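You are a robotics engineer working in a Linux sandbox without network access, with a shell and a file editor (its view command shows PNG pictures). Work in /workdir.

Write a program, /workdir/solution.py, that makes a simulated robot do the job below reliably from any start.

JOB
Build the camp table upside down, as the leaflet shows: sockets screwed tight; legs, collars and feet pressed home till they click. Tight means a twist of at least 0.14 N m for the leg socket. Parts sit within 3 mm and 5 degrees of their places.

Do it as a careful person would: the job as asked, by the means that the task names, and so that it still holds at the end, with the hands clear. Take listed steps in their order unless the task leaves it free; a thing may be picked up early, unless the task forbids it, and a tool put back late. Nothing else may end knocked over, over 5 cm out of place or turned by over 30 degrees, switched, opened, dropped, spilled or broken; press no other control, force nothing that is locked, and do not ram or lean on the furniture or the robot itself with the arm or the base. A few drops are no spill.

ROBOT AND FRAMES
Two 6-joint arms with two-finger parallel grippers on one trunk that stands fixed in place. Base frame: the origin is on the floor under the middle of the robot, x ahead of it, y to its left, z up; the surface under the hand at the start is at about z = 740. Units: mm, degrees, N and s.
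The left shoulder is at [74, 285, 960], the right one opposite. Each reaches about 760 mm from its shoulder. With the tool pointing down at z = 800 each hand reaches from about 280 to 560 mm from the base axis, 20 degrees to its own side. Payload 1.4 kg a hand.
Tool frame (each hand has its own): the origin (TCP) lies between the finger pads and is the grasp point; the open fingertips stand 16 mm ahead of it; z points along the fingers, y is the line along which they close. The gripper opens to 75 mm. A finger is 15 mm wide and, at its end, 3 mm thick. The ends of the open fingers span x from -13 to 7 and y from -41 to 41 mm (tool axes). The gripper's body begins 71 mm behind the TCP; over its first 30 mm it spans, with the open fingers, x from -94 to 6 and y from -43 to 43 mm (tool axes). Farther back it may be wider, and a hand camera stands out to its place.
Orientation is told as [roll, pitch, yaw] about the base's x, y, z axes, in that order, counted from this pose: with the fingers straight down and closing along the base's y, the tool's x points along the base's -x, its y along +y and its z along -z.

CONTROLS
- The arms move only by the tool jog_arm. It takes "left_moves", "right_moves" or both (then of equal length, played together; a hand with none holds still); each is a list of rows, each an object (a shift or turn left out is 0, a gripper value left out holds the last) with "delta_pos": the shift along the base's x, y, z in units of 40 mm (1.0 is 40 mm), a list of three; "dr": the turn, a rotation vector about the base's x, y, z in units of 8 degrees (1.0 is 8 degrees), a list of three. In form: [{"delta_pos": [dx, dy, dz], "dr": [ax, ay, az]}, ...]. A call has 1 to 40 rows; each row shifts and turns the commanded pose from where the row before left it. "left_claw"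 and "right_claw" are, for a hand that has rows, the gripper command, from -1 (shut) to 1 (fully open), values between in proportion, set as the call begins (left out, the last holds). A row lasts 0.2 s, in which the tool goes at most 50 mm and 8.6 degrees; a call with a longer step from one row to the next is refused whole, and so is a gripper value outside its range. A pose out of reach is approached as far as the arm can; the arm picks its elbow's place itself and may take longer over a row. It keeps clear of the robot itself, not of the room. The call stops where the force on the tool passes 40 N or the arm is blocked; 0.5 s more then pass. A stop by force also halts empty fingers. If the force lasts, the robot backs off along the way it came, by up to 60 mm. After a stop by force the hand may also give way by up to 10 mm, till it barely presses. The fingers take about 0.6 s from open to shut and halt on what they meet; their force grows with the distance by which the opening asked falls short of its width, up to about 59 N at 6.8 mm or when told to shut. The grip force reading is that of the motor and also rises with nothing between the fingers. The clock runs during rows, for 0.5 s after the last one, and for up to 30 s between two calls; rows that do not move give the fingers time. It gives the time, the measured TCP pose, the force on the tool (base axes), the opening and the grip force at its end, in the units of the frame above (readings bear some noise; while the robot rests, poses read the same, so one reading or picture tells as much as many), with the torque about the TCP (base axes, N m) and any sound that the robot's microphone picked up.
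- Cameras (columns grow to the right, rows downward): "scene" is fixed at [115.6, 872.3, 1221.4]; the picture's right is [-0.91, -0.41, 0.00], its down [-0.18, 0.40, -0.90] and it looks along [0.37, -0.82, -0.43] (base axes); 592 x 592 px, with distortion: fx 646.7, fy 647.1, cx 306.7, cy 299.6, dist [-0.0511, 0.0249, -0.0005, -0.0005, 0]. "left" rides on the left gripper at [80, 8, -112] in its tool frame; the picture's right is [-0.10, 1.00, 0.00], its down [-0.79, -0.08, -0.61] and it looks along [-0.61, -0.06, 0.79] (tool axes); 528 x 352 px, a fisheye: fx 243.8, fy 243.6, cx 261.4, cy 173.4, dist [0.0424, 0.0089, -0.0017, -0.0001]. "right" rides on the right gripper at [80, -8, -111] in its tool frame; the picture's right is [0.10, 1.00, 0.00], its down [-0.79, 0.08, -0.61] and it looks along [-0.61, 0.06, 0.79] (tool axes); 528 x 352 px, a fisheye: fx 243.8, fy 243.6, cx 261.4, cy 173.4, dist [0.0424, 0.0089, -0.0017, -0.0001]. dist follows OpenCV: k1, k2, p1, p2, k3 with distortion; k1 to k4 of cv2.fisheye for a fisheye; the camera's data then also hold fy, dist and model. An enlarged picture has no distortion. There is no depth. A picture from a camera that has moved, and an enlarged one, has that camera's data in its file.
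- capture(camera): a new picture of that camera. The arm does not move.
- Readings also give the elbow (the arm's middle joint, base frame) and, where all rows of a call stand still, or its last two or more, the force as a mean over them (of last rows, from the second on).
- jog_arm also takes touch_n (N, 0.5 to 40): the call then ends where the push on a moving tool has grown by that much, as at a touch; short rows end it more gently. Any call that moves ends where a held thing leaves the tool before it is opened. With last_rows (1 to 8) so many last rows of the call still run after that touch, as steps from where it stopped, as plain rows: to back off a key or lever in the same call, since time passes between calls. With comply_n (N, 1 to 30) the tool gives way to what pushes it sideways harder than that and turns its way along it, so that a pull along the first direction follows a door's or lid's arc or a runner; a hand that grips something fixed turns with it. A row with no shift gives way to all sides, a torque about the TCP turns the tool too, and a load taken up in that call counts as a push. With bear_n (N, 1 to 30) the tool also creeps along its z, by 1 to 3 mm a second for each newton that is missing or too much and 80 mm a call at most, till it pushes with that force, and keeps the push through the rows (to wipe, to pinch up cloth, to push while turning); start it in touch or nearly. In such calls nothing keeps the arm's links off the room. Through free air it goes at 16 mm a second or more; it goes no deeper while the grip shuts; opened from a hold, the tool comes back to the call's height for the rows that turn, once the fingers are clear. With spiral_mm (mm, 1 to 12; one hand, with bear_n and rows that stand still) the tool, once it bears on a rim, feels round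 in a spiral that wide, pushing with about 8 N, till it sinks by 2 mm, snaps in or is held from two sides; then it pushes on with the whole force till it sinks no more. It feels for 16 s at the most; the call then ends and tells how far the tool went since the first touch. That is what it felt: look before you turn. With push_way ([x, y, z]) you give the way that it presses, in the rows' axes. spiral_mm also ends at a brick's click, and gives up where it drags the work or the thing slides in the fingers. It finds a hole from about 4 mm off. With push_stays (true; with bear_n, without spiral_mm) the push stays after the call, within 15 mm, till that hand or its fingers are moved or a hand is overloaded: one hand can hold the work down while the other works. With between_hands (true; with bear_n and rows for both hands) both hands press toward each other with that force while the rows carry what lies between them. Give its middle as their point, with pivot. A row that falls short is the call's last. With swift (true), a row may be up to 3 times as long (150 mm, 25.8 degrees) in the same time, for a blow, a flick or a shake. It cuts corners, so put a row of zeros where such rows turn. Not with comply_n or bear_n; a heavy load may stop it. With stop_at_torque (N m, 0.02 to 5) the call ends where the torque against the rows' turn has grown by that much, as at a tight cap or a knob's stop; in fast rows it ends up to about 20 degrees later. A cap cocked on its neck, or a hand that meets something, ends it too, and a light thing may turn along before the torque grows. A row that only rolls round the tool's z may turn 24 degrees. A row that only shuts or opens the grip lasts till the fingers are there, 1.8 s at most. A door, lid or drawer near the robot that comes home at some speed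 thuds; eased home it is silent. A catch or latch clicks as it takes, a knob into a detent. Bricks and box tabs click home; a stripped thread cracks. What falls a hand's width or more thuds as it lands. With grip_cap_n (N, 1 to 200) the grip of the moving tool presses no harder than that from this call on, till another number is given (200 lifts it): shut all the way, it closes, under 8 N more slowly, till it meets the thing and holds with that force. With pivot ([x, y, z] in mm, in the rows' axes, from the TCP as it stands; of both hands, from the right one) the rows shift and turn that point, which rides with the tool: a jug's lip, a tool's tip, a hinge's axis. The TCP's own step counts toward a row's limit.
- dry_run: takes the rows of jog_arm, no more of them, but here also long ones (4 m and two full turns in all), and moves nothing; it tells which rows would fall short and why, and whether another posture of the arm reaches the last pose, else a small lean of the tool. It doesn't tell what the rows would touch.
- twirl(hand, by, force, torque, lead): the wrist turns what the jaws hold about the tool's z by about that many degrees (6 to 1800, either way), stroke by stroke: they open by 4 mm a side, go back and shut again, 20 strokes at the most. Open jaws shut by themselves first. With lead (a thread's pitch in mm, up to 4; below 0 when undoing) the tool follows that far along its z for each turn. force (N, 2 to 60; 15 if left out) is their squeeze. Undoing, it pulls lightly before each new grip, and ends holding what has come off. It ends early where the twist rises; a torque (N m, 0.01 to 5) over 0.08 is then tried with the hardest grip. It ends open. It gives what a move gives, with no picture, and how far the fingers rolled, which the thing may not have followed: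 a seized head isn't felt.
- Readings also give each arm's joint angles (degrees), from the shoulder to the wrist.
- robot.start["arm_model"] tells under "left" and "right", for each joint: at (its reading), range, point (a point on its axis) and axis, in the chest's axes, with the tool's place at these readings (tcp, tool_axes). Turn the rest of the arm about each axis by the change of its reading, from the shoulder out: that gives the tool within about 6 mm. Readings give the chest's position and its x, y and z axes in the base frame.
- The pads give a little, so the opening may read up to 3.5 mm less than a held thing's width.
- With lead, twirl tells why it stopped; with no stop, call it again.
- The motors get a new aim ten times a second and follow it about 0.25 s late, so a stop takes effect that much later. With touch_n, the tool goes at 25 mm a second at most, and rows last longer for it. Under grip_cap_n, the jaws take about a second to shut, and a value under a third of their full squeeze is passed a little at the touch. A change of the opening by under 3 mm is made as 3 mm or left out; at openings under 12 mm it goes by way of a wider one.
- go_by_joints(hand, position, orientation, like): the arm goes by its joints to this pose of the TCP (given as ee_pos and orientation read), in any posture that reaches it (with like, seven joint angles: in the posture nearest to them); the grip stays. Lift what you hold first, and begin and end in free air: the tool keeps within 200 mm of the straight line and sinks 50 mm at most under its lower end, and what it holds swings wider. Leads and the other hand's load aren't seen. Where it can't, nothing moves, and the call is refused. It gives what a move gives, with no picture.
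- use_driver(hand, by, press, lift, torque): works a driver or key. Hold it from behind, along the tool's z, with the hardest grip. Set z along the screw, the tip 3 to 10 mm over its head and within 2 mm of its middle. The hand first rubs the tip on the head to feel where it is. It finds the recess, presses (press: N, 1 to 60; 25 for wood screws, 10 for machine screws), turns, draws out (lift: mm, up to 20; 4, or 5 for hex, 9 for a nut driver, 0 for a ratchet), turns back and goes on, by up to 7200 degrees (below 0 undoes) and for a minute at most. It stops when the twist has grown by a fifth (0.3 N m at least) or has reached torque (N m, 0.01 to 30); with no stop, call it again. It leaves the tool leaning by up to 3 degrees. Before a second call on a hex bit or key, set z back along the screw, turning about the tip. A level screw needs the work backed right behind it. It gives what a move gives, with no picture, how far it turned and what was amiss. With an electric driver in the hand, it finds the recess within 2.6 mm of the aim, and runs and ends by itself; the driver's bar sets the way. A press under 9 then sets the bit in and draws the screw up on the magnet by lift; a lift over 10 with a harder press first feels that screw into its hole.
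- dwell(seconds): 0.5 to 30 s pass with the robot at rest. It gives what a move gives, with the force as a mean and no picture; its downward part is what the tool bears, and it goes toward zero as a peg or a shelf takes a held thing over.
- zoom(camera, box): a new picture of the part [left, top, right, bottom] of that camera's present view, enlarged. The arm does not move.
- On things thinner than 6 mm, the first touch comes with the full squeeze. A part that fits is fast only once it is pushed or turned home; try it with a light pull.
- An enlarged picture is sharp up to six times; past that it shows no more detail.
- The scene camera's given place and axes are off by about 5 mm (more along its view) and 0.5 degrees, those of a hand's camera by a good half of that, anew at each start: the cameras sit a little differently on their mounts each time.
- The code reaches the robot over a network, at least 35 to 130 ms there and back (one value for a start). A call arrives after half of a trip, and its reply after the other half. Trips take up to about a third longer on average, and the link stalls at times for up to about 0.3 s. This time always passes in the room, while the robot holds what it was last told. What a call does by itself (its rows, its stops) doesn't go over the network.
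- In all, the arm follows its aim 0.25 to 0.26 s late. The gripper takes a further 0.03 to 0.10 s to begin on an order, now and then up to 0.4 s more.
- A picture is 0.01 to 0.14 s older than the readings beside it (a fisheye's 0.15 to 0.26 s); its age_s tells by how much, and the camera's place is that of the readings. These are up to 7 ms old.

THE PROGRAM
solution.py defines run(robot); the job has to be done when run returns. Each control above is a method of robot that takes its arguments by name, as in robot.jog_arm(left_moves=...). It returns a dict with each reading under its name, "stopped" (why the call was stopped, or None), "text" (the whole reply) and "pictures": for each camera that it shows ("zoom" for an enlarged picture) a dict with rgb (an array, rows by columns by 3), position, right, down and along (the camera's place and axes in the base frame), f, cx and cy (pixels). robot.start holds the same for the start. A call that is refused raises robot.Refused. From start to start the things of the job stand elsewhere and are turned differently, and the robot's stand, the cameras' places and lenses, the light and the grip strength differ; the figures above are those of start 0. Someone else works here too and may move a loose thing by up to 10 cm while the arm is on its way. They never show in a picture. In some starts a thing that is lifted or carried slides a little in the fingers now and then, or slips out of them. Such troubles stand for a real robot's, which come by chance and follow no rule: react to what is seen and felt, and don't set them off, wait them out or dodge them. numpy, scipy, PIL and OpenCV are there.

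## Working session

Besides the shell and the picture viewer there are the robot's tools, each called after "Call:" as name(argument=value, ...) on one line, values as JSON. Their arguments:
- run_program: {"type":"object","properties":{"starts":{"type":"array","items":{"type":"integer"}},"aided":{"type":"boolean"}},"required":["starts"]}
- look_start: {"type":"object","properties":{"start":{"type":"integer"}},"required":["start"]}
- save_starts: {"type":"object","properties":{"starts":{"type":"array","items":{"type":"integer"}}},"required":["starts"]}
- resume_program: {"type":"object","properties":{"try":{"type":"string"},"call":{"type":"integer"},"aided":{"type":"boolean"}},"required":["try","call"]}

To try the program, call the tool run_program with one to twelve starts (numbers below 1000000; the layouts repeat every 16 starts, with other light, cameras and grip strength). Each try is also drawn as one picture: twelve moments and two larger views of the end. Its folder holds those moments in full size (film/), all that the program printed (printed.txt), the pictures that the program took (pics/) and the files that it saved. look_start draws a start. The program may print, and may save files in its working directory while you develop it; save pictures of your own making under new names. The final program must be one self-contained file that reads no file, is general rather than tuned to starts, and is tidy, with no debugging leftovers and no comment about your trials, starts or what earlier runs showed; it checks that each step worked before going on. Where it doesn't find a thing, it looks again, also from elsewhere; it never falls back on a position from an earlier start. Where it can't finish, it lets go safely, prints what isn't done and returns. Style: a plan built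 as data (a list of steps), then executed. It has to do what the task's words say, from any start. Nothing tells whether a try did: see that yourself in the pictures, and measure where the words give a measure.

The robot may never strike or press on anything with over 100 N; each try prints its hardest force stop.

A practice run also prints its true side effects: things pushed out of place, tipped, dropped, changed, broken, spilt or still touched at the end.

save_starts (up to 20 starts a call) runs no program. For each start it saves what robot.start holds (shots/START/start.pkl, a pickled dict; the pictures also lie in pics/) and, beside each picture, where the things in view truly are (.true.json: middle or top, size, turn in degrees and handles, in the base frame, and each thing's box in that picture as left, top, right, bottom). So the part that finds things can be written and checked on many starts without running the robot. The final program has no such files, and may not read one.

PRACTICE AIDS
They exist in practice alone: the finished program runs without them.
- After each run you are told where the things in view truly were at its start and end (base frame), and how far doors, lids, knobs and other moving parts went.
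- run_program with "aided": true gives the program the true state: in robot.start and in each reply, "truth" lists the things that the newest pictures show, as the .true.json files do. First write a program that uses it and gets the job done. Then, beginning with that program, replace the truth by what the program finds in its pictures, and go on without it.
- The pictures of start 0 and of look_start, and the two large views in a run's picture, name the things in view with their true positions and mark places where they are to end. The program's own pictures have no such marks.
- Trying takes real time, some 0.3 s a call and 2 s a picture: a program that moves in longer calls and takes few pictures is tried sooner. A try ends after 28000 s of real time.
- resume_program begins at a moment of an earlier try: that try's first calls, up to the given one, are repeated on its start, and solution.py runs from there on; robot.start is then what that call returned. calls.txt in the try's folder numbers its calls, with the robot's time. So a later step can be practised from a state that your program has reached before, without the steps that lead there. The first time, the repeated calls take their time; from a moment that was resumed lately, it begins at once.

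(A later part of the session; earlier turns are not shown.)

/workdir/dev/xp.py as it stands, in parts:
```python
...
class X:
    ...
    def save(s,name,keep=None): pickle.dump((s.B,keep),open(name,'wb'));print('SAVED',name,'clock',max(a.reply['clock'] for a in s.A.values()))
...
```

Call:
run_program(starts=[112,113,114,115,116,117,118,119,120,121,122,123])

```text
start 112: the program ran to its end; ended at 2022 s after 1268 calls; force stops 0; side effects: none; picture: runs/035_start112/film.png
truly, at the start (base frame, mm): long brace middle [435.0, 435.0, 763.0], turned 0.0 degrees; short brace middle [435.0, 319.0, 763.0], turned 0.0 degrees; long brace middle [435.0, 377.0, 763.0], turned 0.0 degrees; short brace middle [435.0, 261.0, 763.0], turned 0.0 degrees; leg socket middle [369.0, -227.0, 765.0], turned 128.0 degrees; table leg middle [550.0, -162.0, 831.0], turned -90.0 degrees; lock collar middle [374.0, -164.0, 757.0], turned 56.0 degrees; rubber foot middle [465.0, -162.0, 762.0], turned -90.0 degrees; leg socket middle [516.0, -404.0, 754.0], turned 124.0 degrees; table leg middle [550.0, -219.0, 831.0], turned -90.0 degrees; lock collar middle [440.0, -224.0, 757.0], turned 167.0 degrees; rubber foot middle [570.0, -423.0, 751.0], turned -133.0 degrees; leg socket middle [628.0, -298.0, 754.0], turned -20.0 degrees; table leg middle [550.0, -276.0, 831.0], turned -90.0 degrees; lock collar middle [443.0, -318.0, 757.0], turned 43.0 degrees; rubber foot middle [512.0, -288.0, 762.0], turned -141.0 degrees
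truly, at the end (base frame, mm): long brace middle [356.0, 87.0, 865.0], turned 72.0 degrees; short brace middle [477.0, 184.0, 875.0], turned -18.0 degrees; long brace middle [518.0, 35.0, 865.0], turned -108.0 degrees; short brace middle [396.0, -63.0, 875.0], turned -18.0 degrees; leg socket middle [558.0, 158.0, 777.0], turned -162.0 degrees; table leg middle [558.0, 158.0, 855.0], turned 42.0 degrees; lock collar middle [558.0, 158.0, 887.0], turned 94.0 degrees; rubber foot middle [558.0, 158.0, 931.0], turned -37.0 degrees; leg socket middle [477.0, -89.0, 777.0], turned 159.0 degrees; table leg middle [396.0, 211.0, 855.0], turned -28.0 degrees; lock collar middle [477.0, -89.0, 887.0], turned -172.0 degrees; rubber foot middle [315.0, -36.0, 931.0], turned -85.0 degrees; leg socket middle [396.0, 211.0, 777.0], turned -2.0 degrees; table leg middle [477.0, -89.0, 855.0], turned -71.0 degrees; lock collar middle [396.0, 211.0, 887.0], turned 84.0 degrees; rubber foot middle [477.0, -89.0, 931.0], turned -106.0 degrees
Setback: the long brace is stuck on the legs.
The table is built.

start 113: the program ran to its end; ended at 2067 s after 1263 calls; force stops 0; side effects: none; picture: runs/035_start113/film.png
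truly, at the start (base frame, mm): long brace middle [435.0, 485.0, 763.0], turned 0.0 degrees; short brace middle [435.0, 369.0, 763.0], turned 0.0 degrees; long brace middle [435.0, 427.0, 763.0], turned 0.0 degrees; short brace middle [435.0, 311.0, 763.0], turned 0.0 degrees; leg socket middle [311.0, -354.0, 754.0], turned 169.0 degrees; table leg middle [550.0, -112.0, 831.0], turned -90.0 degrees; lock collar middle [362.0, -114.0, 757.0], turned -143.0 degrees; rubber foot middle [465.0, -112.0, 762.0], turned -90.0 degrees; leg socket middle [246.0, -258.0, 753.0], turned 123.0 degrees; table leg middle [550.0, -169.0, 831.0], turned -90.0 degrees; lock collar middle [637.0, -226.0, 746.0], turned 177.0 degrees; rubber foot middle [573.0, -367.0, 751.0], turned 14.0 degrees; leg socket middle [451.0, -376.0, 754.0], turned -65.0 degrees; table leg middle [550.0, -226.0, 831.0], turned -90.0 degrees; lock collar middle [390.0, -226.0, 757.0], turned -90.0 degrees; rubber foot middle [445.0, -246.0, 762.0], turned 105.0 degrees
truly, at the end (base frame, mm): long brace middle [340.0, 135.0, 865.0], turned -106.0 degrees; short brace middle [458.0, 235.0, 875.0], turned -16.0 degrees; long brace middle [504.0, 87.0, 865.0], turned 74.0 degrees; short brace middle [385.0, -14.0, 875.0], turned -16.0 degrees; leg socket middle [304.0, 10.0, 777.0], turned 16.0 degrees; table leg middle [539.0, 212.0, 855.0], turned -86.0 degrees; lock collar middle [539.0, 212.0, 887.0], turned -110.0 degrees; rubber foot middle [539.0, 212.0, 931.0], turned -79.0 degrees; leg socket middle [539.0, 212.0, 777.0], turned -102.0 degrees; table leg middle [467.0, -38.0, 855.0], turned -67.0 degrees; lock collar middle [376.0, 259.0, 887.0], turned -150.0 degrees; rubber foot middle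 [304.0, 10.0, 931.0], turned 80.0 degrees; leg socket middle [376.0, 259.0, 777.0], turned -118.0 degrees; table leg middle [376.0, 259.0, 855.0], turned -106.0 degrees; lock collar middle [467.0, -38.0, 887.0], turned -66.0 degrees; rubber foot middle [376.0, 259.0, 931.0], turned -164.0 degrees
Setback: a collar isn't where it should be.
The table is built.

start 114: the program ran to its end; ended at 2472 s after 1531 calls; force stops 0; side effects: none; picture: runs/035_start114/film.png
truly, at the start (base frame, mm): long brace middle [535.0, 385.0, 763.0], turned 0.0 degrees; short brace middle [535.0, 269.0, 763.0], turned 0.0 degrees; long brace middle [535.0, 327.0, 763.0], turned 0.0 degrees; short brace middle [535.0, 211.0, 763.0], turned 0.0 degrees; leg socket middle [364.0, -110.0, 760.0], turned -161.0 degrees; table leg middle [650.0, -212.0, 831.0], turned -90.0 degrees; lock collar middle [461.0, -212.0, 757.0], turned -91.0 degrees; rubber foot middle [553.0, -193.0, 762.0], turned 21.0 degrees; leg socket middle [390.0, -278.0, 765.0], turned -87.0 degrees; table leg middle [650.0, -269.0, 831.0], turned -90.0 degrees; lock collar middle [557.0, -239.0, 757.0], turned 25.0 degrees; rubber foot middle [744.0, -292.0, 751.0], turned 104.0 degrees; leg socket middle [419.0, -440.0, 754.0], turned -66.0 degrees; table leg middle [650.0, -326.0, 831.0], turned -90.0 degrees; lock collar middle [603.0, -373.0, 757.0], turned -164.0 degrees; rubber foot middle [530.0, -316.0, 762.0], turned 169.0 degrees
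truly, at the end (base frame, mm): long brace middle [403.0, 31.0, 865.0], turned -101.0 degrees; short brace middle [512.0, 143.0, 875.0], turned -11.0 degrees; long brace middle [569.0, -2.0, 865.0], turned -101.0 degrees; short brace middle [461.0, -112.0, 875.0], turned -11.0 degrees; leg socket middle [377.0, -95.0, 777.0], turned 177.0 degrees; table leg middle [595.0, 126.0, 855.0], turned -51.0 degrees; lock collar middle [595.0, 126.0, 887.0], turned -121.0 degrees; rubber foot middle [544.0, -129.0, 931.0], turned 30.0 degrees; leg socket middle [544.0, -129.0, 777.0], turned -175.0 degrees; table leg middle [544.0, -129.0, 855.0], turned -61.0 degrees; lock collar middle [544.0, -129.0, 887.0], turned 34.0 degrees; rubber foot middle [595.0, 126.0, 931.0], turned 132.0 degrees; leg socket middle [428.0, 159.0, 777.0], turned -87.0 degrees; table leg middle [428.0, 159.0, 855.0], turned -22.0 degrees; lock collar middle [377.0, -95.0, 887.0], turned -119.0 degrees; rubber foot middle [428.0, 159.0, 931.0], turned -163.0 degrees
Setback: the right arm was stopped: stopped in row 5 (right hand): the held thing left the tool; the commanded pose is now the measured one.
Setback: the foot didn't go on.
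The table is built.

start 115: the program ran to its end; ended at 2313 s after 1370 calls; force stops 0; side effects: none; picture: runs/035_start115/film.png
truly, at the start (base frame, mm): long brace middle [485.0, 385.0, 763.0], turned 0.0 degrees; short brace middle [485.0, 269.0, 763.0], turned 0.0 degrees; long brace middle [485.0, 327.0, 763.0], turned 0.0 degrees; short brace middle [485.0, 211.0, 763.0], turned 0.0 degrees; leg socket middle [351.0, -336.0, 765.0], turned -103.0 degrees; table leg middle [600.0, -212.0, 831.0], turned -90.0 degrees; lock collar middle [440.0, -212.0, 757.0], turned -90.0 degrees; rubber foot middle [515.0, -212.0, 762.0], turned -90.0 degrees; leg socket middle [554.0, -454.0, 754.0], turned -88.0 degrees; table leg middle [600.0, -269.0, 831.0], turned -90.0 degrees; lock collar middle [299.0, -128.0, 746.0], turned 40.0 degrees; rubber foot middle [391.0, -387.0, 762.0], turned 21.0 degrees; leg socket middle [299.0, -444.0, 754.0], turned -172.0 degrees; table leg middle [600.0, -326.0, 831.0], turned -90.0 degrees; lock collar middle [440.0, -326.0, 757.0], turned -90.0 degrees; rubber foot middle [543.0, -338.0, 762.0], turned -97.0 degrees
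truly, at the end (base frame, mm): long brace middle [367.0, 25.0, 865.0], turned 72.0 degrees; short brace middle [489.0, 122.0, 875.0], turned -18.0 degrees; long brace middle [529.0, -28.0, 865.0], turned -108.0 degrees; short brace middle [408.0, -125.0, 875.0], turned -18.0 degrees; leg socket middle [570.0, 96.0, 777.0], turned 99.0 degrees; table leg middle [570.0, 96.0, 855.0], turned -119.0 degrees; lock collar middle [570.0, 96.0, 887.0], turned -103.0 degrees; rubber foot middle [570.0, 96.0, 931.0], turned -60.0 degrees; leg socket middle [489.0, -151.0, 777.0], turned -13.0 degrees; table leg middle [489.0, -151.0, 855.0], turned -67.0 degrees; lock collar middle [408.0, 149.0, 887.0], turned -8.0 degrees; rubber foot middle [327.0, -98.0, 931.0], turned 59.0 degrees; leg socket middle [327.0, -98.0, 777.0], turned -97.0 degrees; table leg middle [408.0, 149.0, 855.0], turned -29.0 degrees; lock collar middle [489.0, -151.0, 887.0], turned -69.0 degrees; rubber foot middle [408.0, 149.0, 931.0], turned -46.0 degrees
Setback: something is in the right hand's way.
Setback: something is in the right hand's way.
Setback: something is in the right hand's way.
The table is built.

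start 116: the program ran to its end; ended at 2087 s after 1241 calls; force stops 0; side effects: none; picture: runs/035_start116/film.png
truly, at the start (base frame, mm): long brace middle [535.0, 485.0, 763.0], turned 0.0 degrees; short brace middle [535.0, 369.0, 763.0], turned 0.0 degrees; long brace middle [535.0, 427.0, 763.0], turned 0.0 degrees; short brace middle [535.0, 311.0, 763.0], turned 0.0 degrees; leg socket middle [354.0, -143.0, 754.0], turned -86.0 degrees; table leg middle [650.0, -112.0, 831.0], turned -90.0 degrees; lock collar middle [468.0, -89.0, 757.0], turned -134.0 degrees; rubber foot middle [565.0, -112.0, 762.0], turned -90.0 degrees; leg socket middle [491.0, -355.0, 754.0], turned 163.0 degrees; table leg middle [650.0, -169.0, 831.0], turned -90.0 degrees; lock collar middle [539.0, -190.0, 757.0], turned -96.0 degrees; rubber foot middle [419.0, -293.0, 762.0], turned -172.0 degrees; leg socket middle [696.0, -374.0, 754.0], turned -107.0 degrees; table leg middle [650.0, -226.0, 831.0], turned -90.0 degrees; lock collar middle [526.0, -228.0, 757.0], turned 9.0 degrees; rubber foot middle [565.0, -226.0, 762.0], turned -90.0 degrees
truly, at the end (base frame, mm): long brace middle [535.0, 485.0, 763.0], turned 0.0 degrees; short brace middle [535.0, 369.0, 763.0], turned 0.0 degrees; long brace middle [535.0, 427.0, 763.0], turned 0.0 degrees; short brace middle [530.0, 311.0, 763.0], turned 0.0 degrees; leg socket middle [576.0, 17.0, 777.0], turned -16.0 degrees; table leg middle [490.0, 96.0, 765.0], turned 3.0 degrees; lock collar middle [477.0, -221.0, 757.0], turned -153.0 degrees; rubber foot middle [565.0, -112.0, 762.0], turned -90.0 degrees; leg socket middle [407.0, 1.0, 777.0], turned 145.0 degrees; table leg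 middle [383.0, 260.0, 855.0], turned -37.0 degrees; lock collar middle [539.0, -190.0, 757.0], turned -96.0 degrees; rubber foot middle [419.0, -293.0, 762.0], turned -172.0 degrees; leg socket middle [383.0, 260.0, 777.0], turned -159.0 degrees; table leg middle [407.0, 1.0, 855.0], turned -19.0 degrees; lock collar middle [526.0, -228.0, 757.0], turned 9.0 degrees; rubber foot middle [420.0, -146.0, 762.0], turned -82.0 degrees
Setback: a pose is out of the left arm's reach.
Setback: the left fingers didn't close on the part as they should.
Setback: a socket isn't where it should be.
Setback: the leg didn't go on.
Setback: no leg can be reached.
Setback: no leg can be reached.
Setback: no leg can be reached.
Setback: no leg can be reached.
Setback: no leg can be reached.
Not done: leg at corner 1, long brace at corner 0, long brace at corner 2, short brace at corner 0, short brace at corner 1, collar at corner 1, collar at corner 0, collar at corner 3, collar at corner 2, foot at corner 1, foot at corner 0, foot at corner 3, foot at corner 2.

start 117: the program ran to its end; ended at 2806 s after 1730 calls; force stops 0; side effects: none; picture: runs/035_start117/film.png
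truly, at the start (base frame, mm): long brace middle [435.0, 585.0, 763.0], turned 0.0 degrees; short brace middle [435.0, 469.0, 763.0], turned 0.0 degrees; long brace middle [435.0, 527.0, 763.0], turned 0.0 degrees; short brace middle [435.0, 411.0, 763.0], turned 0.0 degrees; leg socket middle [282.0, 217.0, 765.0], turned 103.0 degrees; table leg middle [550.0, -12.0, 831.0], turned -90.0 degrees; lock collar middle [390.0, -12.0, 757.0], turned -90.0 degrees; rubber foot middle [484.0, -15.0, 762.0], turned 33.0 degrees; leg socket middle [476.0, -275.0, 754.0], turned -92.0 degrees; table leg middle [550.0, -69.0, 831.0], turned -90.0 degrees; lock collar middle [290.0, 145.0, 757.0], turned -35.0 degrees; rubber foot middle [381.0, -206.0, 762.0], turned -41.0 degrees; leg socket middle [631.0, -115.0, 754.0], turned 8.0 degrees; table leg middle [550.0, -126.0, 831.0], turned -90.0 degrees; lock collar middle [513.0, -123.0, 757.0], turned 151.0 degrees; rubber foot middle [411.0, -141.0, 762.0], turned 29.0 degrees
truly, at the end (base frame, mm): long brace middle [494.0, 196.0, 865.0], turned -102.0 degrees; short brace middle [437.0, 340.0, 875.0], turned -12.0 degrees; long brace middle [327.0, 230.0, 865.0], turned -102.0 degrees; short brace middle [384.0, 86.0, 875.0], turned -12.0 degrees; leg socket middle [520.0, 323.0, 777.0], turned -105.0 degrees; table leg middle [467.0, 68.0, 855.0], turned -102.0 degrees; lock collar middle [520.0, 323.0, 887.0], turned -61.0 degrees; rubber foot middle [520.0, 323.0, 931.0], turned 43.0 degrees; leg socket middle [353.0, 357.0, 777.0], turned -88.0 degrees; table leg middle [520.0, 323.0, 855.0], turned -84.0 degrees; lock collar middle [467.0, 68.0, 887.0], turned -39.0 degrees; rubber foot middle [301.0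, 103.0, 931.0], turned 72.0 degrees; leg socket middle [467.0, 69.0, 777.0], turned -57.0 degrees; table leg middle [301.0, 103.0, 855.0], turned -62.0 degrees; lock collar middle [353.0, 357.0, 887.0], turned 140.0 degrees; rubber foot middle [467.0, 68.0, 931.0], turned 48.0 degrees
Setback: something is in the right hand's way.
Setback: something is in the right hand's way.
Setback: the long brace can't be made out in the fingers.
Setback: the foot didn't click.
The table is built.

start 118: the program ran to its end; ended at 2183 s after 1392 calls; force stops 0; side effects: none; picture: runs/035_start118/film.png
truly, at the start (base frame, mm): long brace middle [485.0, 435.0, 763.0], turned 0.0 degrees; short brace middle [485.0, 319.0, 763.0], turned 0.0 degrees; long brace middle [485.0, 377.0, 763.0], turned 0.0 degrees; short brace middle [485.0, 261.0, 763.0], turned 0.0 degrees; leg socket middle [482.0, -231.0, 765.0], turned 0.0 degrees; table leg middle [600.0, -162.0, 831.0], turned -90.0 degrees; lock collar middle [440.0, -148.0, 757.0], turned -150.0 degrees; rubber foot middle [486.0, -138.0, 762.0], turned 106.0 degrees; leg socket middle [540.0, -240.0, 765.0], turned -3.0 degrees; table leg middle [600.0, -219.0, 831.0], turned -90.0 degrees; lock collar middle [309.0, -235.0, 746.0], turned 7.0 degrees; rubber foot middle [307.0, 5.0, 751.0], turned -64.0 degrees; leg socket middle [301.0, -132.0, 754.0], turned 113.0 degrees; table leg middle [600.0, -276.0, 831.0], turned -90.0 degrees; lock collar middle [440.0, -276.0, 757.0], turned -90.0 degrees; rubber foot middle [513.0, -330.0, 762.0], turned 145.0 degrees
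truly, at the end (base frame, mm): long brace middle [382.0, 96.0, 865.0], turned -112.0 degrees; short brace middle [510.0, 185.0, 875.0], turned -22.0 degrees; long brace middle [541.0, 32.0, 865.0], turned -112.0 degrees; short brace middle [413.0, -56.0, 875.0], turned -22.0 degrees; leg socket middle [334.0, -25.0, 777.0], turned 110.0 degrees; table leg middle [588.0, 153.0, 855.0], turned 15.0 degrees; lock collar middle [492.0, -88.0, 887.0], turned -149.0 degrees; rubber foot middle [492.0, -88.0, 931.0], turned 103.0 degrees; leg socket middle [492.0, -88.0, 777.0], turned -104.0 degrees; table leg middle [492.0, -88.0, 855.0], turned -72.0 degrees; lock collar middle [431.0, 216.0, 887.0], turned -2.0 degrees; rubber foot middle [588.0, 153.0, 931.0], turned -16.0 degrees; leg socket middle [588.0, 153.0, 777.0], turned 99.0 degrees; table leg middle [431.0, 216.0, 855.0], turned -33.0 degrees; lock collar middle [588.0, 153.0, 887.0], turned -10.0 degrees; rubber foot middle [431.0, 216.0, 931.0], turned -160.0 degrees
Setback: something is in the right hand's way.
Setback: something is in the right hand's way.
Setback: a collar isn't where it should be.
The table is built.

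start 119: the program ran to its end; ended at 2092 s after 1365 calls; force stops 0; side effects: none; picture: runs/035_start119/film.png
truly, at the start (base frame, mm): long brace middle [535.0, 335.0, 763.0], turned 0.0 degrees; short brace middle [535.0, 219.0, 763.0], turned 0.0 degrees; long brace middle [535.0, 277.0, 763.0], turned 0.0 degrees; short brace middle [535.0, 161.0, 763.0], turned 0.0 degrees; leg socket middle [565.0, -507.0, 754.0], turned 122.0 degrees; table leg middle [650.0, -262.0, 831.0], turned -90.0 degrees; lock collar middle [492.0, -247.0, 757.0], turned 143.0 degrees; rubber foot middle [542.0, -251.0, 762.0], turned -130.0 degrees; leg socket middle [341.0, -123.0, 760.0], turned -165.0 degrees; table leg middle [650.0, -319.0, 831.0], turned -90.0 degrees; lock collar middle [378.0, -238.0, 757.0], turned -111.0 degrees; rubber foot middle [617.0, -314.0, 762.0], turned 3.0 degrees; leg socket middle [356.0, -310.0, 754.0], turned 74.0 degrees; table leg middle [650.0, -376.0, 831.0], turned -90.0 degrees; lock collar middle [486.0, -398.0, 757.0], turned -3.0 degrees; rubber foot middle [565.0, -376.0, 762.0], turned -90.0 degrees
truly, at the end (base frame, mm): long brace middle [395.0, -71.0, 865.0], turned -92.0 degrees; short brace middle [484.0, 57.0, 875.0], turned -2.0 degrees; long brace middle [566.0, -75.0, 865.0], turned -92.0 degrees; short brace middle [476.0, -203.0, 875.0], turned -2.0 degrees; leg socket middle [399.0, 60.0, 777.0], turned 143.0 degrees; table leg middle [569.0, 55.0, 855.0], turned -52.0 degrees; lock collar middle [399.0, 60.0, 887.0], turned 179.0 degrees; rubber foot middle [569.0, 55.0, 931.0], turned -156.0 degrees; leg socket middle [569.0, 55.0, 777.0], turned -135.0 degrees; table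 leg middle [561.0, -205.0, 855.0], turned -70.0 degrees; lock collar middle [569.0, 55.0, 887.0], turned -119.0 degrees; rubber foot middle [561.0, -205.0, 931.0], turned 19.0 degrees; leg socket middle [391.0, -200.0, 777.0], turned -65.0 degrees; table leg middle [399.0, 60.0, 855.0], turned -33.0 degrees; lock collar middle [391.0, -200.0, 887.0], turned 38.0 degrees; rubber foot middle [399.0, 60.0, 931.0], turned -32.0 degrees
Setback: the long brace is stuck on the legs.
The table is built.

start 120: the program ran to its end; ended at 2249 s after 1419 calls; force stops 0; side effects: none; picture: runs/035_start120/film.png
truly, at the start (base frame, mm): long brace middle [485.0, 435.0, 763.0], turned 0.0 degrees; short brace middle [485.0, 319.0, 763.0], turned 0.0 degrees; long brace middle [485.0, 377.0, 763.0], turned 0.0 degrees; short brace middle [485.0, 261.0, 763.0], turned 0.0 degrees; leg socket middle [286.0, -136.0, 753.0], turned -149.0 degrees; table leg middle [600.0, -162.0, 831.0], turned -90.0 degrees; lock collar middle [449.0, -148.0, 757.0], turned 145.0 degrees; rubber foot middle [515.0, -162.0, 762.0], turned -90.0 degrees; leg socket middle [394.0, -226.0, 765.0], turned -158.0 degrees; table leg middle [600.0, -219.0, 831.0], turned -90.0 degrees; lock collar middle [450.0, -392.0, 746.0], turned 10.0 degrees; rubber foot middle [661.0, -243.0, 751.0], turned -117.0 degrees; leg socket middle [512.0, -427.0, 754.0], turned -163.0 degrees; table leg middle [600.0, -276.0, 831.0], turned -90.0 degrees; lock collar middle [508.0, -294.0, 757.0], turned 55.0 degrees; rubber foot middle [552.0, -276.0, 762.0], turned 32.0 degrees
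truly, at the end (base frame, mm): long brace middle [373.0, 86.0, 865.0], turned -106.0 degrees; short brace middle [489.0, 188.0, 875.0], turned -16.0 degrees; long brace middle [536.0, 40.0, 865.0], turned -106.0 degrees; short brace middle [420.0, -63.0, 875.0], turned -16.0 degrees; leg socket middle [571.0, 166.0, 777.0], turned 39.0 degrees; table leg middle [571.0, 166.0, 855.0], turned -25.0 degrees; lock collar middle [501.0, -85.0, 887.0], turned 147.0 degrees; rubber foot middle [571.0, 166.0, 931.0], turned -77.0 degrees; leg socket middle [501.0, -85.0, 777.0], turned 108.0 degrees; table leg middle [501.0, -85.0, 855.0], turned -75.0 degrees; lock collar middle [338.0, -39.0, 887.0], turned 58.0 degrees; rubber foot middle [501.0, -85.0, 931.0], turned -103.0 degrees; leg socket middle [338.0, -39.0, 777.0], turned 129.0 degrees; table leg middle [407.0, 211.0, 855.0], turned -36.0 degrees; lock collar middle [571.0, 166.0, 887.0], turned 138.0 degrees; rubber foot middle [407.0, 211.0, 931.0], turned 98.0 degrees
Setback: the foot didn't go on.
Setback: a foot isn't where it should be.
The table is built.

start 121: the program ran to its end; ended at 2014 s after 1232 calls; force stops 0; side effects: none; picture: runs/035_start121/film.png
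truly, at the start (base frame, mm): long brace middle [385.0, 485.0, 763.0], turned 0.0 degrees; short brace middle [385.0, 369.0, 763.0], turned 0.0 degrees; long brace middle [385.0, 427.0, 763.0], turned 0.0 degrees; short brace middle [385.0, 311.0, 763.0], turned 0.0 degrees; leg socket middle [201.0, -325.0, 754.0], turned -130.0 degrees; table leg middle [500.0, -112.0, 831.0], turned -90.0 degrees; lock collar middle [317.0, -98.0, 757.0], turned -118.0 degrees; rubber foot middle [380.0, -88.0, 762.0], turned -29.0 degrees; leg socket middle [351.0, -356.0, 754.0], turned 123.0 degrees; table leg middle [500.0, -169.0, 831.0], turned -90.0 degrees; lock collar middle [461.0, -291.0, 757.0], turned -146.0 degrees; rubber foot middle [555.0, -293.0, 751.0], turned -60.0 degrees; leg socket middle [236.0, -94.0, 765.0], turned 44.0 degrees; table leg middle [500.0, -226.0, 831.0], turned -90.0 degrees; lock collar middle [340.0, -226.0, 757.0], turned -90.0 degrees; rubber foot middle [453.0, -241.0, 762.0], turned 176.0 degrees
truly, at the end (base frame, mm): long brace middle [328.0, 142.0, 865.0], turned -102.0 degrees; short brace middle [438.0, 250.0, 875.0], turned -12.0 degrees; long brace middle [493.0, 106.0, 865.0], turned -102.0 degrees; short brace middle [382.0, -3.0, 875.0], turned -12.0 degrees; leg socket middle [299.0, 15.0, 777.0], turned -57.0 degrees; table leg middle [521.0, 233.0, 855.0], turned -53.0 degrees; lock collar middle [355.0, 269.0, 887.0], turned -147.0 degrees; rubber foot middle [299.0, 15.0, 931.0], turned -14.0 degrees; leg socket middle [355.0, 269.0, 777.0], turned -151.0 degrees; table leg middle [465.0, -21.0, 855.0], turned -72.0 degrees; lock collar middle [465.0, -21.0, 887.0], turned -111.0 degrees; rubber foot middle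 [355.0, 269.0, 931.0], turned 4.0 degrees; leg socket middle [465.0, -21.0, 777.0], turned -130.0 degrees; table leg middle [355.0, 269.0, 855.0], turned -105.0 degrees; lock collar middle [521.0, 233.0, 887.0], turned -54.0 degrees; rubber foot middle [521.0, 233.0, 931.0], turned 170.0 degrees
The table is built.

start 122: the program ran to its end; ended at 2025 s after 1284 calls; force stops 0; side effects: none; picture: runs/035_start122/film.png
truly, at the start (base frame, mm): long brace middle [485.0, 435.0, 763.0], turned 0.0 degrees; short brace middle [485.0, 319.0, 763.0], turned 0.0 degrees; long brace middle [485.0, 377.0, 763.0], turned 0.0 degrees; short brace middle [485.0, 261.0, 763.0], turned 0.0 degrees; leg socket middle [346.0, -293.0, 765.0], turned 178.0 degrees; table leg middle [600.0, -162.0, 831.0], turned -90.0 degrees; lock collar middle [426.0, -139.0, 757.0], turned -164.0 degrees; rubber foot middle [542.0, -144.0, 762.0], turned -115.0 degrees; leg socket middle [347.0, -347.0, 765.0], turned -178.0 degrees; table leg middle [600.0, -219.0, 831.0], turned -90.0 degrees; lock collar middle [571.0, -417.0, 746.0], turned -12.0 degrees; rubber foot middle [420.0, -233.0, 762.0], turned -5.0 degrees; leg socket middle [431.0, -419.0, 754.0], turned 156.0 degrees; table leg middle [600.0, -276.0, 831.0], turned -90.0 degrees; lock collar middle [440.0, -276.0, 757.0], turned -90.0 degrees; rubber foot middle [515.0, -276.0, 762.0], turned -90.0 degrees
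truly, at the end (base frame, mm): long brace middle [395.0, 83.0, 865.0], turned -106.0 degrees; short brace middle [511.0, 185.0, 875.0], turned -16.0 degrees; long brace middle [558.0, 38.0, 865.0], turned -106.0 degrees; short brace middle [442.0, -65.0, 875.0], turned -16.0 degrees; leg socket middle [593.0, 162.0, 777.0], turned -74.0 degrees; table leg middle [593.0, 162.0, 855.0], turned -15.0 degrees; lock collar middle [593.0, 162.0, 887.0], turned -110.0 degrees; rubber foot middle [593.0, 162.0, 931.0], turned -60.0 degrees; leg socket middle [359.0, -42.0, 777.0], turned -84.0 degrees; table leg middle [523.0, -88.0, 855.0], turned -76.0 degrees; lock collar middle [359.0, -42.0, 887.0], turned 42.0 degrees; rubber foot middle [523.0, -88.0, 931.0], turned 9.0 degrees; leg socket middle [429.0, 208.0, 777.0], turned 96.0 degrees; table leg middle [429.0, 208.0, 855.0], turned -37.0 degrees; lock collar middle [523.0, -88.0, 887.0], turned -68.0 degrees; rubber foot middle [429.0, 208.0, 931.0], turned -38.0 degrees
The table is built.

start 123: the program ran to its end; ended at 2316 s after 1390 calls; force stops 0; side effects: none; picture: runs/035_start123/film.png
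truly, at the start (base frame, mm): long brace middle [435.0, 385.0, 763.0], turned 0.0 degrees; short brace middle [435.0, 269.0, 763.0], turned 0.0 degrees; long brace middle [435.0, 327.0, 763.0], turned 0.0 degrees; short brace middle [435.0, 211.0, 763.0], turned 0.0 degrees; leg socket middle [237.0, -100.0, 760.0], turned 167.0 degrees; table leg middle [550.0, -212.0, 831.0], turned -90.0 degrees; lock collar middle [371.0, -220.0, 757.0], turned -92.0 degrees; rubber foot middle [481.0, -204.0, 762.0], turned -90.0 degrees; leg socket middle [615.0, -301.0, 754.0], turned -50.0 degrees; table leg middle [550.0, -269.0, 831.0], turned -90.0 degrees; lock collar middle [588.0, -489.0, 746.0], turned 20.0 degrees; rubber foot middle [608.0, -398.0, 751.0], turned -3.0 degrees; leg socket middle [298.0, -294.0, 765.0], turned -44.0 degrees; table leg middle [550.0, -326.0, 831.0], turned -90.0 degrees; lock collar middle [390.0, -326.0, 757.0], turned -90.0 degrees; rubber foot middle [465.0, -326.0, 762.0], turned -90.0 degrees
truly, at the end (base frame, mm): long brace middle [340.0, 21.0, 865.0], turned -103.0 degrees; short brace middle [451.0, 129.0, 875.0], turned -13.0 degrees; long brace middle [506.0, -16.0, 865.0], turned -103.0 degrees; short brace middle [394.0, -124.0, 875.0], turned -13.0 degrees; leg socket middle [534.0, 111.0, 777.0], turned -145.0 degrees; table leg middle [368.0, 148.0, 855.0], turned -43.0 degrees; lock collar middle [534.0, 111.0, 887.0], turned -87.0 degrees; rubber foot middle [477.0, -143.0, 931.0], turned -101.0 degrees; leg socket middle [368.0, 148.0, 777.0], turned -168.0 degrees; table leg middle [477.0, -143.0, 855.0], turned -73.0 degrees; lock collar middle [311.0, -106.0, 887.0], turned 78.0 degrees; rubber foot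 middle [534.0, 111.0, 931.0], turned 52.0 degrees; leg socket middle [311.0, -106.0, 777.0], turned 95.0 degrees; table leg middle [534.0, 111.0, 855.0], turned -53.0 degrees; lock collar middle [477.0, -143.0, 887.0], turned -72.0 degrees; rubber foot middle [368.0, 148.0, 931.0], turned -24.0 degrees
Setback: the foot didn't go on.
Setback: the foot didn't click.
The table is built.
```

View /workdir/runs/035_start116/film.png

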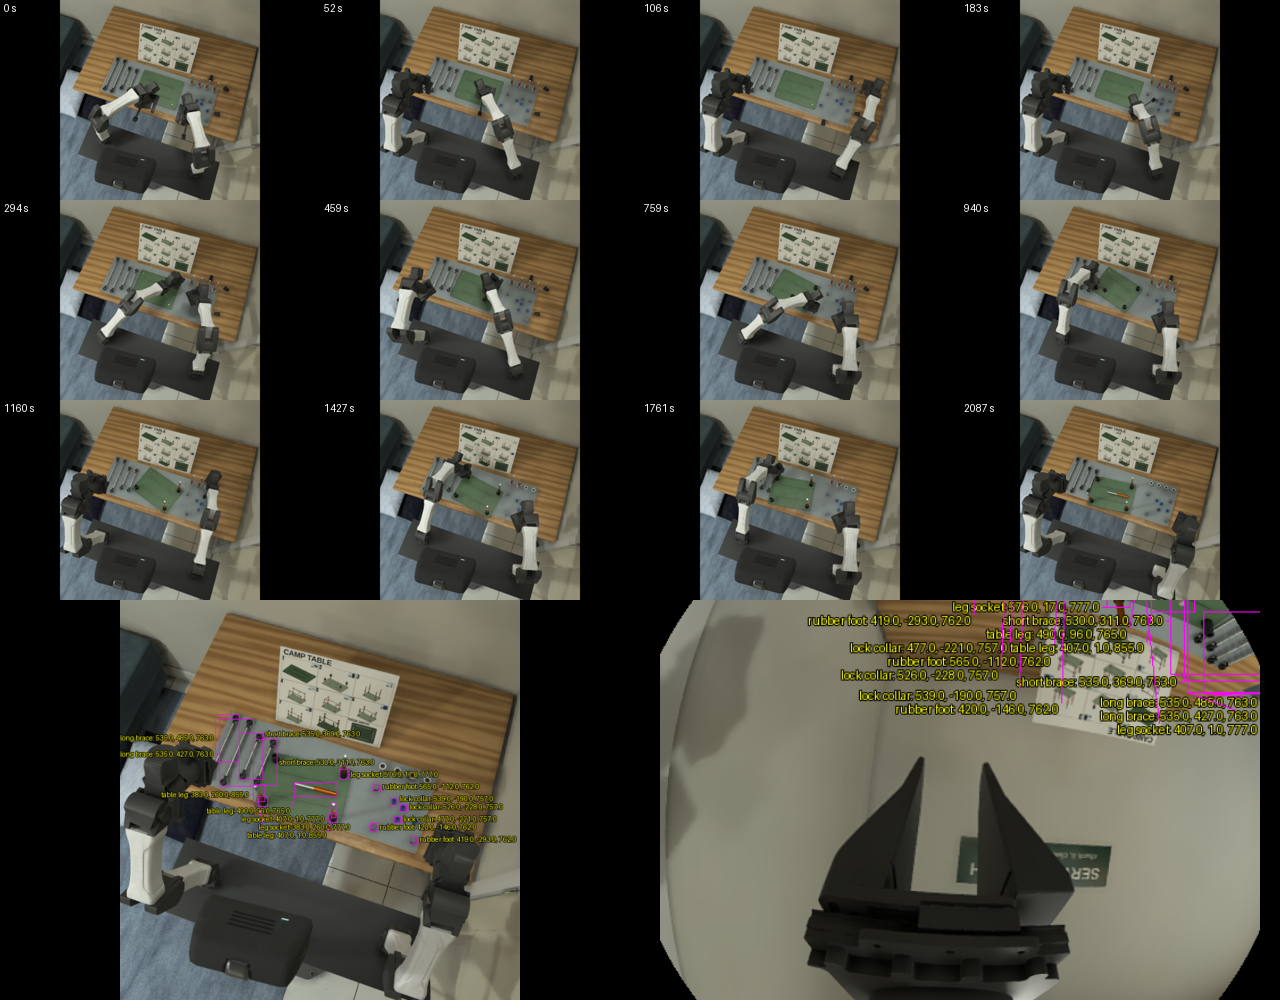

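```bash
cd /workdir; cp solution.py /tmp/solution_035.py; cp -r src /tmp/src_035; ls runs/035_start116 runs/035_start116/film; ls runs/035_start116/pics | wc -l; head -5 runs/035_start116/calls.txt | cut -c1-300; for r in runs/035_*; do echo $r snaps $(grep -c -i "snap" $r/calls.txt) lean $(grep -c -i -E "lean|touch.*robot|thud|crack" $r/calls.txt); done
```

```text
runs/035_start116:
calls.txt
film
film.png
pics
printed.txt
solution.py

runs/035_start116/film:
00_0s.png
01_52s.png
02_106s.png
03_183s.png
04_294s.png
05_459s.png
06_759s.png
07_940s.png
08_1160s.png
09_1427s.png
10_1761s.png
11_2087s.png
584
1 0.1 s capture
2 0.2 s capture
3 0.3 s capture
4 7.2 s jog_arm
5 9.5 s jog_arm
runs/035_start112 snaps 0 lean 0
runs/035_start113 snaps 0 lean 0
runs/035_start114 snaps 0 lean 0
runs/035_start115 snaps 0 lean 0
runs/035_start116 snaps 0 lean 0
runs/035_start117 snaps 0 lean 0
runs/035_start118 snaps 0 lean 0
runs/035_start119 snaps 0 lean 0
runs/035_start120 snaps 0 lean 0
runs/035_start121 snaps 0 lean 0
runs/035_start122 snaps 0 lean 0
runs/035_start123 snaps 0 lean 0
```

```bash
cd /workdir; python - <<'E'
from PIL import Image
import glob
fs=sorted(glob.glob('runs/035_start116/film/*'))[6:]
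ims=[Image.open(f) for f in fs];print(ims[0].size)
W,H=ims[0].size
box=(int(W*.15),int(H*.22),int(W*.85),int(H*.65))
cs=[i.crop(box).resize(((box[2]-box[0])*2,(box[3]-box[1])*2),Image.LANCZOS) for i in ims]
w,h=cs[0].size
o=Image.new('RGB',(2*w,3*h))
for k,c in enumerate(cs): o.paste(c,(k%2*w,k//2*h))
o.save('/tmp/f116.png')
E
cat runs/035_start116/printed.txt; ls runs/035_start116/pics | tail -100 | tr '\n' ' '; tail -150 runs/035_start116/calls.txt | tr '\n' ';'
```

```text
(640, 400)
Setback: a pose is out of the left arm's reach.
Setback: the left fingers didn't close on the part as they should.
Setback: a socket isn't where it should be.
Setback: the leg didn't go on.
Setback: no leg can be reached.
Setback: no leg can be reached.
Setback: no leg can be reached.
Setback: no leg can be reached.
Setback: no leg can be reached.
Not done: leg at corner 1, long brace at corner 0, long brace at corner 2, short brace at corner 0, short brace at corner 1, collar at corner 1, collar at corner 0, collar at corner 3, collar at corner 2, foot at corner 1, foot at corner 0, foot at corner 3, foot at corner 2.
781_zoom.json 781_zoom.png 790_left.json 790_left.png 791_zoom.json 791_zoom.png 794_right.json 794_right.png 795_zoom.json 795_zoom.png 796_zoom.json 796_zoom.png 811_left.json 811_left.png 815_right.json 815_right.png 816_zoom.json 816_zoom.png 824_left.json 824_left.png 832_zoom.json 832_zoom.png 839_zoom.json 839_zoom.png 848_zoom.json 848_zoom.png 856_zoom.json 856_zoom.png 865_zoom.json 865_zoom.png 873_zoom.json 873_zoom.png 880_zoom.json 880_zoom.png 886_zoom.json 886_zoom.png 895_zoom.json 895_zoom.png 901_zoom.json 901_zoom.png 918_left.json 918_left.png 920_left.json 920_left.png 921_zoom.json 921_zoom.png 924_left.json 924_left.png 925_zoom.json 925_zoom.png 927_left.json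 927_left.png 928_zoom.json 928_zoom.png 930_left.json 930_left.png 932_left.json 932_left.png 933_zoom.json 933_zoom.png 936_left.json 936_left.png 937_zoom.json 937_zoom.png 944_left.json 944_left.png 945_zoom.json 945_zoom.png 950_right.json 950_right.png 951_zoom.json 951_zoom.png 952_zoom.json 952_zoom.png 955_right.json 955_right.png 956_zoom.json 956_zoom.png 959_right.json 959_right.png 960_zoom.json 960_zoom.png 962_right.json 962_right.png 963_zoom.json 963_zoom.png 964_zoom.json 964_zoom.png 979_left.json 979_left.png 983_right.json 983_right.png 984_zoom.json 984_zoom.png 989_right.json 989_right.png 990_zoom.json 990_zoom.png 997_left.json 997_left.png 1092 1861.9 s jog_arm;1093 1863.0 s jog_arm;1094 1864.0 s jog_arm;1095 1865.0 s jog_arm;1096 1866.0 s jog_arm;1097 1867.0 s jog_arm;1098 1868.0 s jog_arm;1099 1869.0 s jog_arm;1100 1870.1 s jog_arm;1101 1871.1 s jog_arm;1102 1872.1 s jog_arm;1103 1873.1 s jog_arm;1104 1874.2 s jog_arm;1105 1875.2 s jog_arm;1106 1876.2 s jog_arm;1107 1877.4 s jog_arm;1108 1878.4 s jog_arm;1109 1879.8 s jog_arm;1110 1885.4 s jog_arm;1111 1891.2 s jog_arm;1112 1891.3 s capture;1113 1891.6 s zoom;1114 1893.1 s jog_arm;1115 1894.1 s jog_arm;1116 1895.3 s jog_arm;1117 1896.3 s jog_arm;1118 1897.8 s jog_arm;1119 1899.4 s jog_arm;1120 1904.8 s jog_arm;1121 1904.9 s capture;1122 1905.1 s capture;1123 1908.4 s jog_arm;1124 1912.4 s jog_arm;1125 1913.4 s jog_arm;1126 1913.5 s capture;1127 1913.8 s zoom;1128 1923.3 s jog_arm;1129 1927.3 s jog_arm;1130 1931.5 s jog_arm;1131 1931.7 s capture;1132 1933.0 s jog_arm;1133 1934.0 s jog_arm;1134 1935.1 s jog_arm;1135 1936.2 s jog_arm;1136 1937.2 s jog_arm;1137 1938.2 s jog_arm;1138 1939.8 s jog_arm;1139 1940.8 s jog_arm;1140 1941.8 s jog_arm;1141 1942.9 s jog_arm;1142 1944.3 s jog_arm;1143 1945.4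 s jog_arm;1144 1946.4 s jog_arm;1145 1947.4 s jog_arm;1146 1948.4 s jog_arm;1147 1949.5 s jog_arm;1148 1950.9 s jog_arm;1149 1951.9 s jog_arm;1150 1953.3 s jog_arm;1151 1955.1 s jog_arm;1152 1959.3 s jog_arm;1153 1963.4 s jog_arm;1154 1967.6 s jog_arm;1155 1967.7 s capture;1156 1968.0 s zoom;1157 1969.3 s jog_arm;1158 1970.3 s jog_arm;1159 1971.7 s jog_arm;1160 1973.1 s jog_arm;1161 1974.8 s jog_arm;1162 1980.9 s jog_arm;1163 1981.0 s capture;1164 1981.3 s zoom;1165 1982.4 s jog_arm;1166 1983.4 s jog_arm;1167 1984.4 s jog_arm;1168 1985.4 s jog_arm;1169 1989.4 s jog_arm;1170 1989.5 s capture;1171 1989.8 s zoom;1172 1990.0 s zoom;1173 1991.4 s jog_arm;1174 1992.5 s jog_arm;1175 1993.5 s jog_arm;1176 1994.6 s jog_arm;1177 1995.6 s jog_arm;1178 1996.6 s jog_arm;1179 1997.6 s jog_arm;1180 1998.7 s jog_arm;1181 1999.9 s jog_arm;1182 2001.1 s jog_arm;1183 2002.1 s jog_arm;1184 2003.1 s jog_arm;1185 2004.1 s jog_arm;1186 2005.1 s jog_arm;1187 2006.2 s jog_arm;1188 2007.2 s jog_arm;1189 2008.6 s jog_arm;1190 2009.8 s jog_arm;1191 2010.8 s jog_arm;1192 2012.2 s jog_arm;1193 2013.2 s jog_arm;1194 2014.7 s jog_arm;1195 2016.3 s jog_arm;1196 2016.4 s capture;1197 2020.7 s jog_arm;1198 2023.7 s jog_arm;1199 2023.8 s capture;1200 2024.1 s zoom;1201 2037.2 s jog_arm;1202 2041.0 s jog_arm;1203 2044.5 s jog_arm;1204 2044.6 s capture;1205 2045.9 s jog_arm;1206 2046.9 s jog_arm;1207 2047.9 s jog_arm;1208 2048.9 s jog_arm;1209 2051.0 s jog_arm;1210 2052.0 s jog_arm;1211 2053.4 s jog_arm;1212 2054.4 s jog_arm;1213 2055.4 s jog_arm;1214 2056.5 s jog_arm;1215 2057.5 s jog_arm;1216 2058.5 s jog_arm;1217 2059.7 s jog_arm;1218 2060.7 s jog_arm;1219 2062.1 s jog_arm;1220 2064.6 s jog_arm;1221 2065.0 s capture;1222 2065.3 s zoom;1223 2068.6 s jog_arm;1224 2068.7 s capture;1225 2069.3 s capture;1226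 2069.5 s zoom;1227 2072.4 s jog_arm;1228 2072.5 s capture;1229 2073.1 s capture;1230 2073.3 s zoom;1231 2075.6 s jog_arm;1232 2075.7 s capture;1233 2076.3 s capture;1234 2076.6 s zoom;1235 2079.9 s jog_arm;1236 2080.0 s capture;1237 2080.5 s capture;1238 2080.8 s zoom;1239 2083.0 s jog_arm;1240 2083.1 s capture;1241 2086.6 s jog_arm;
```

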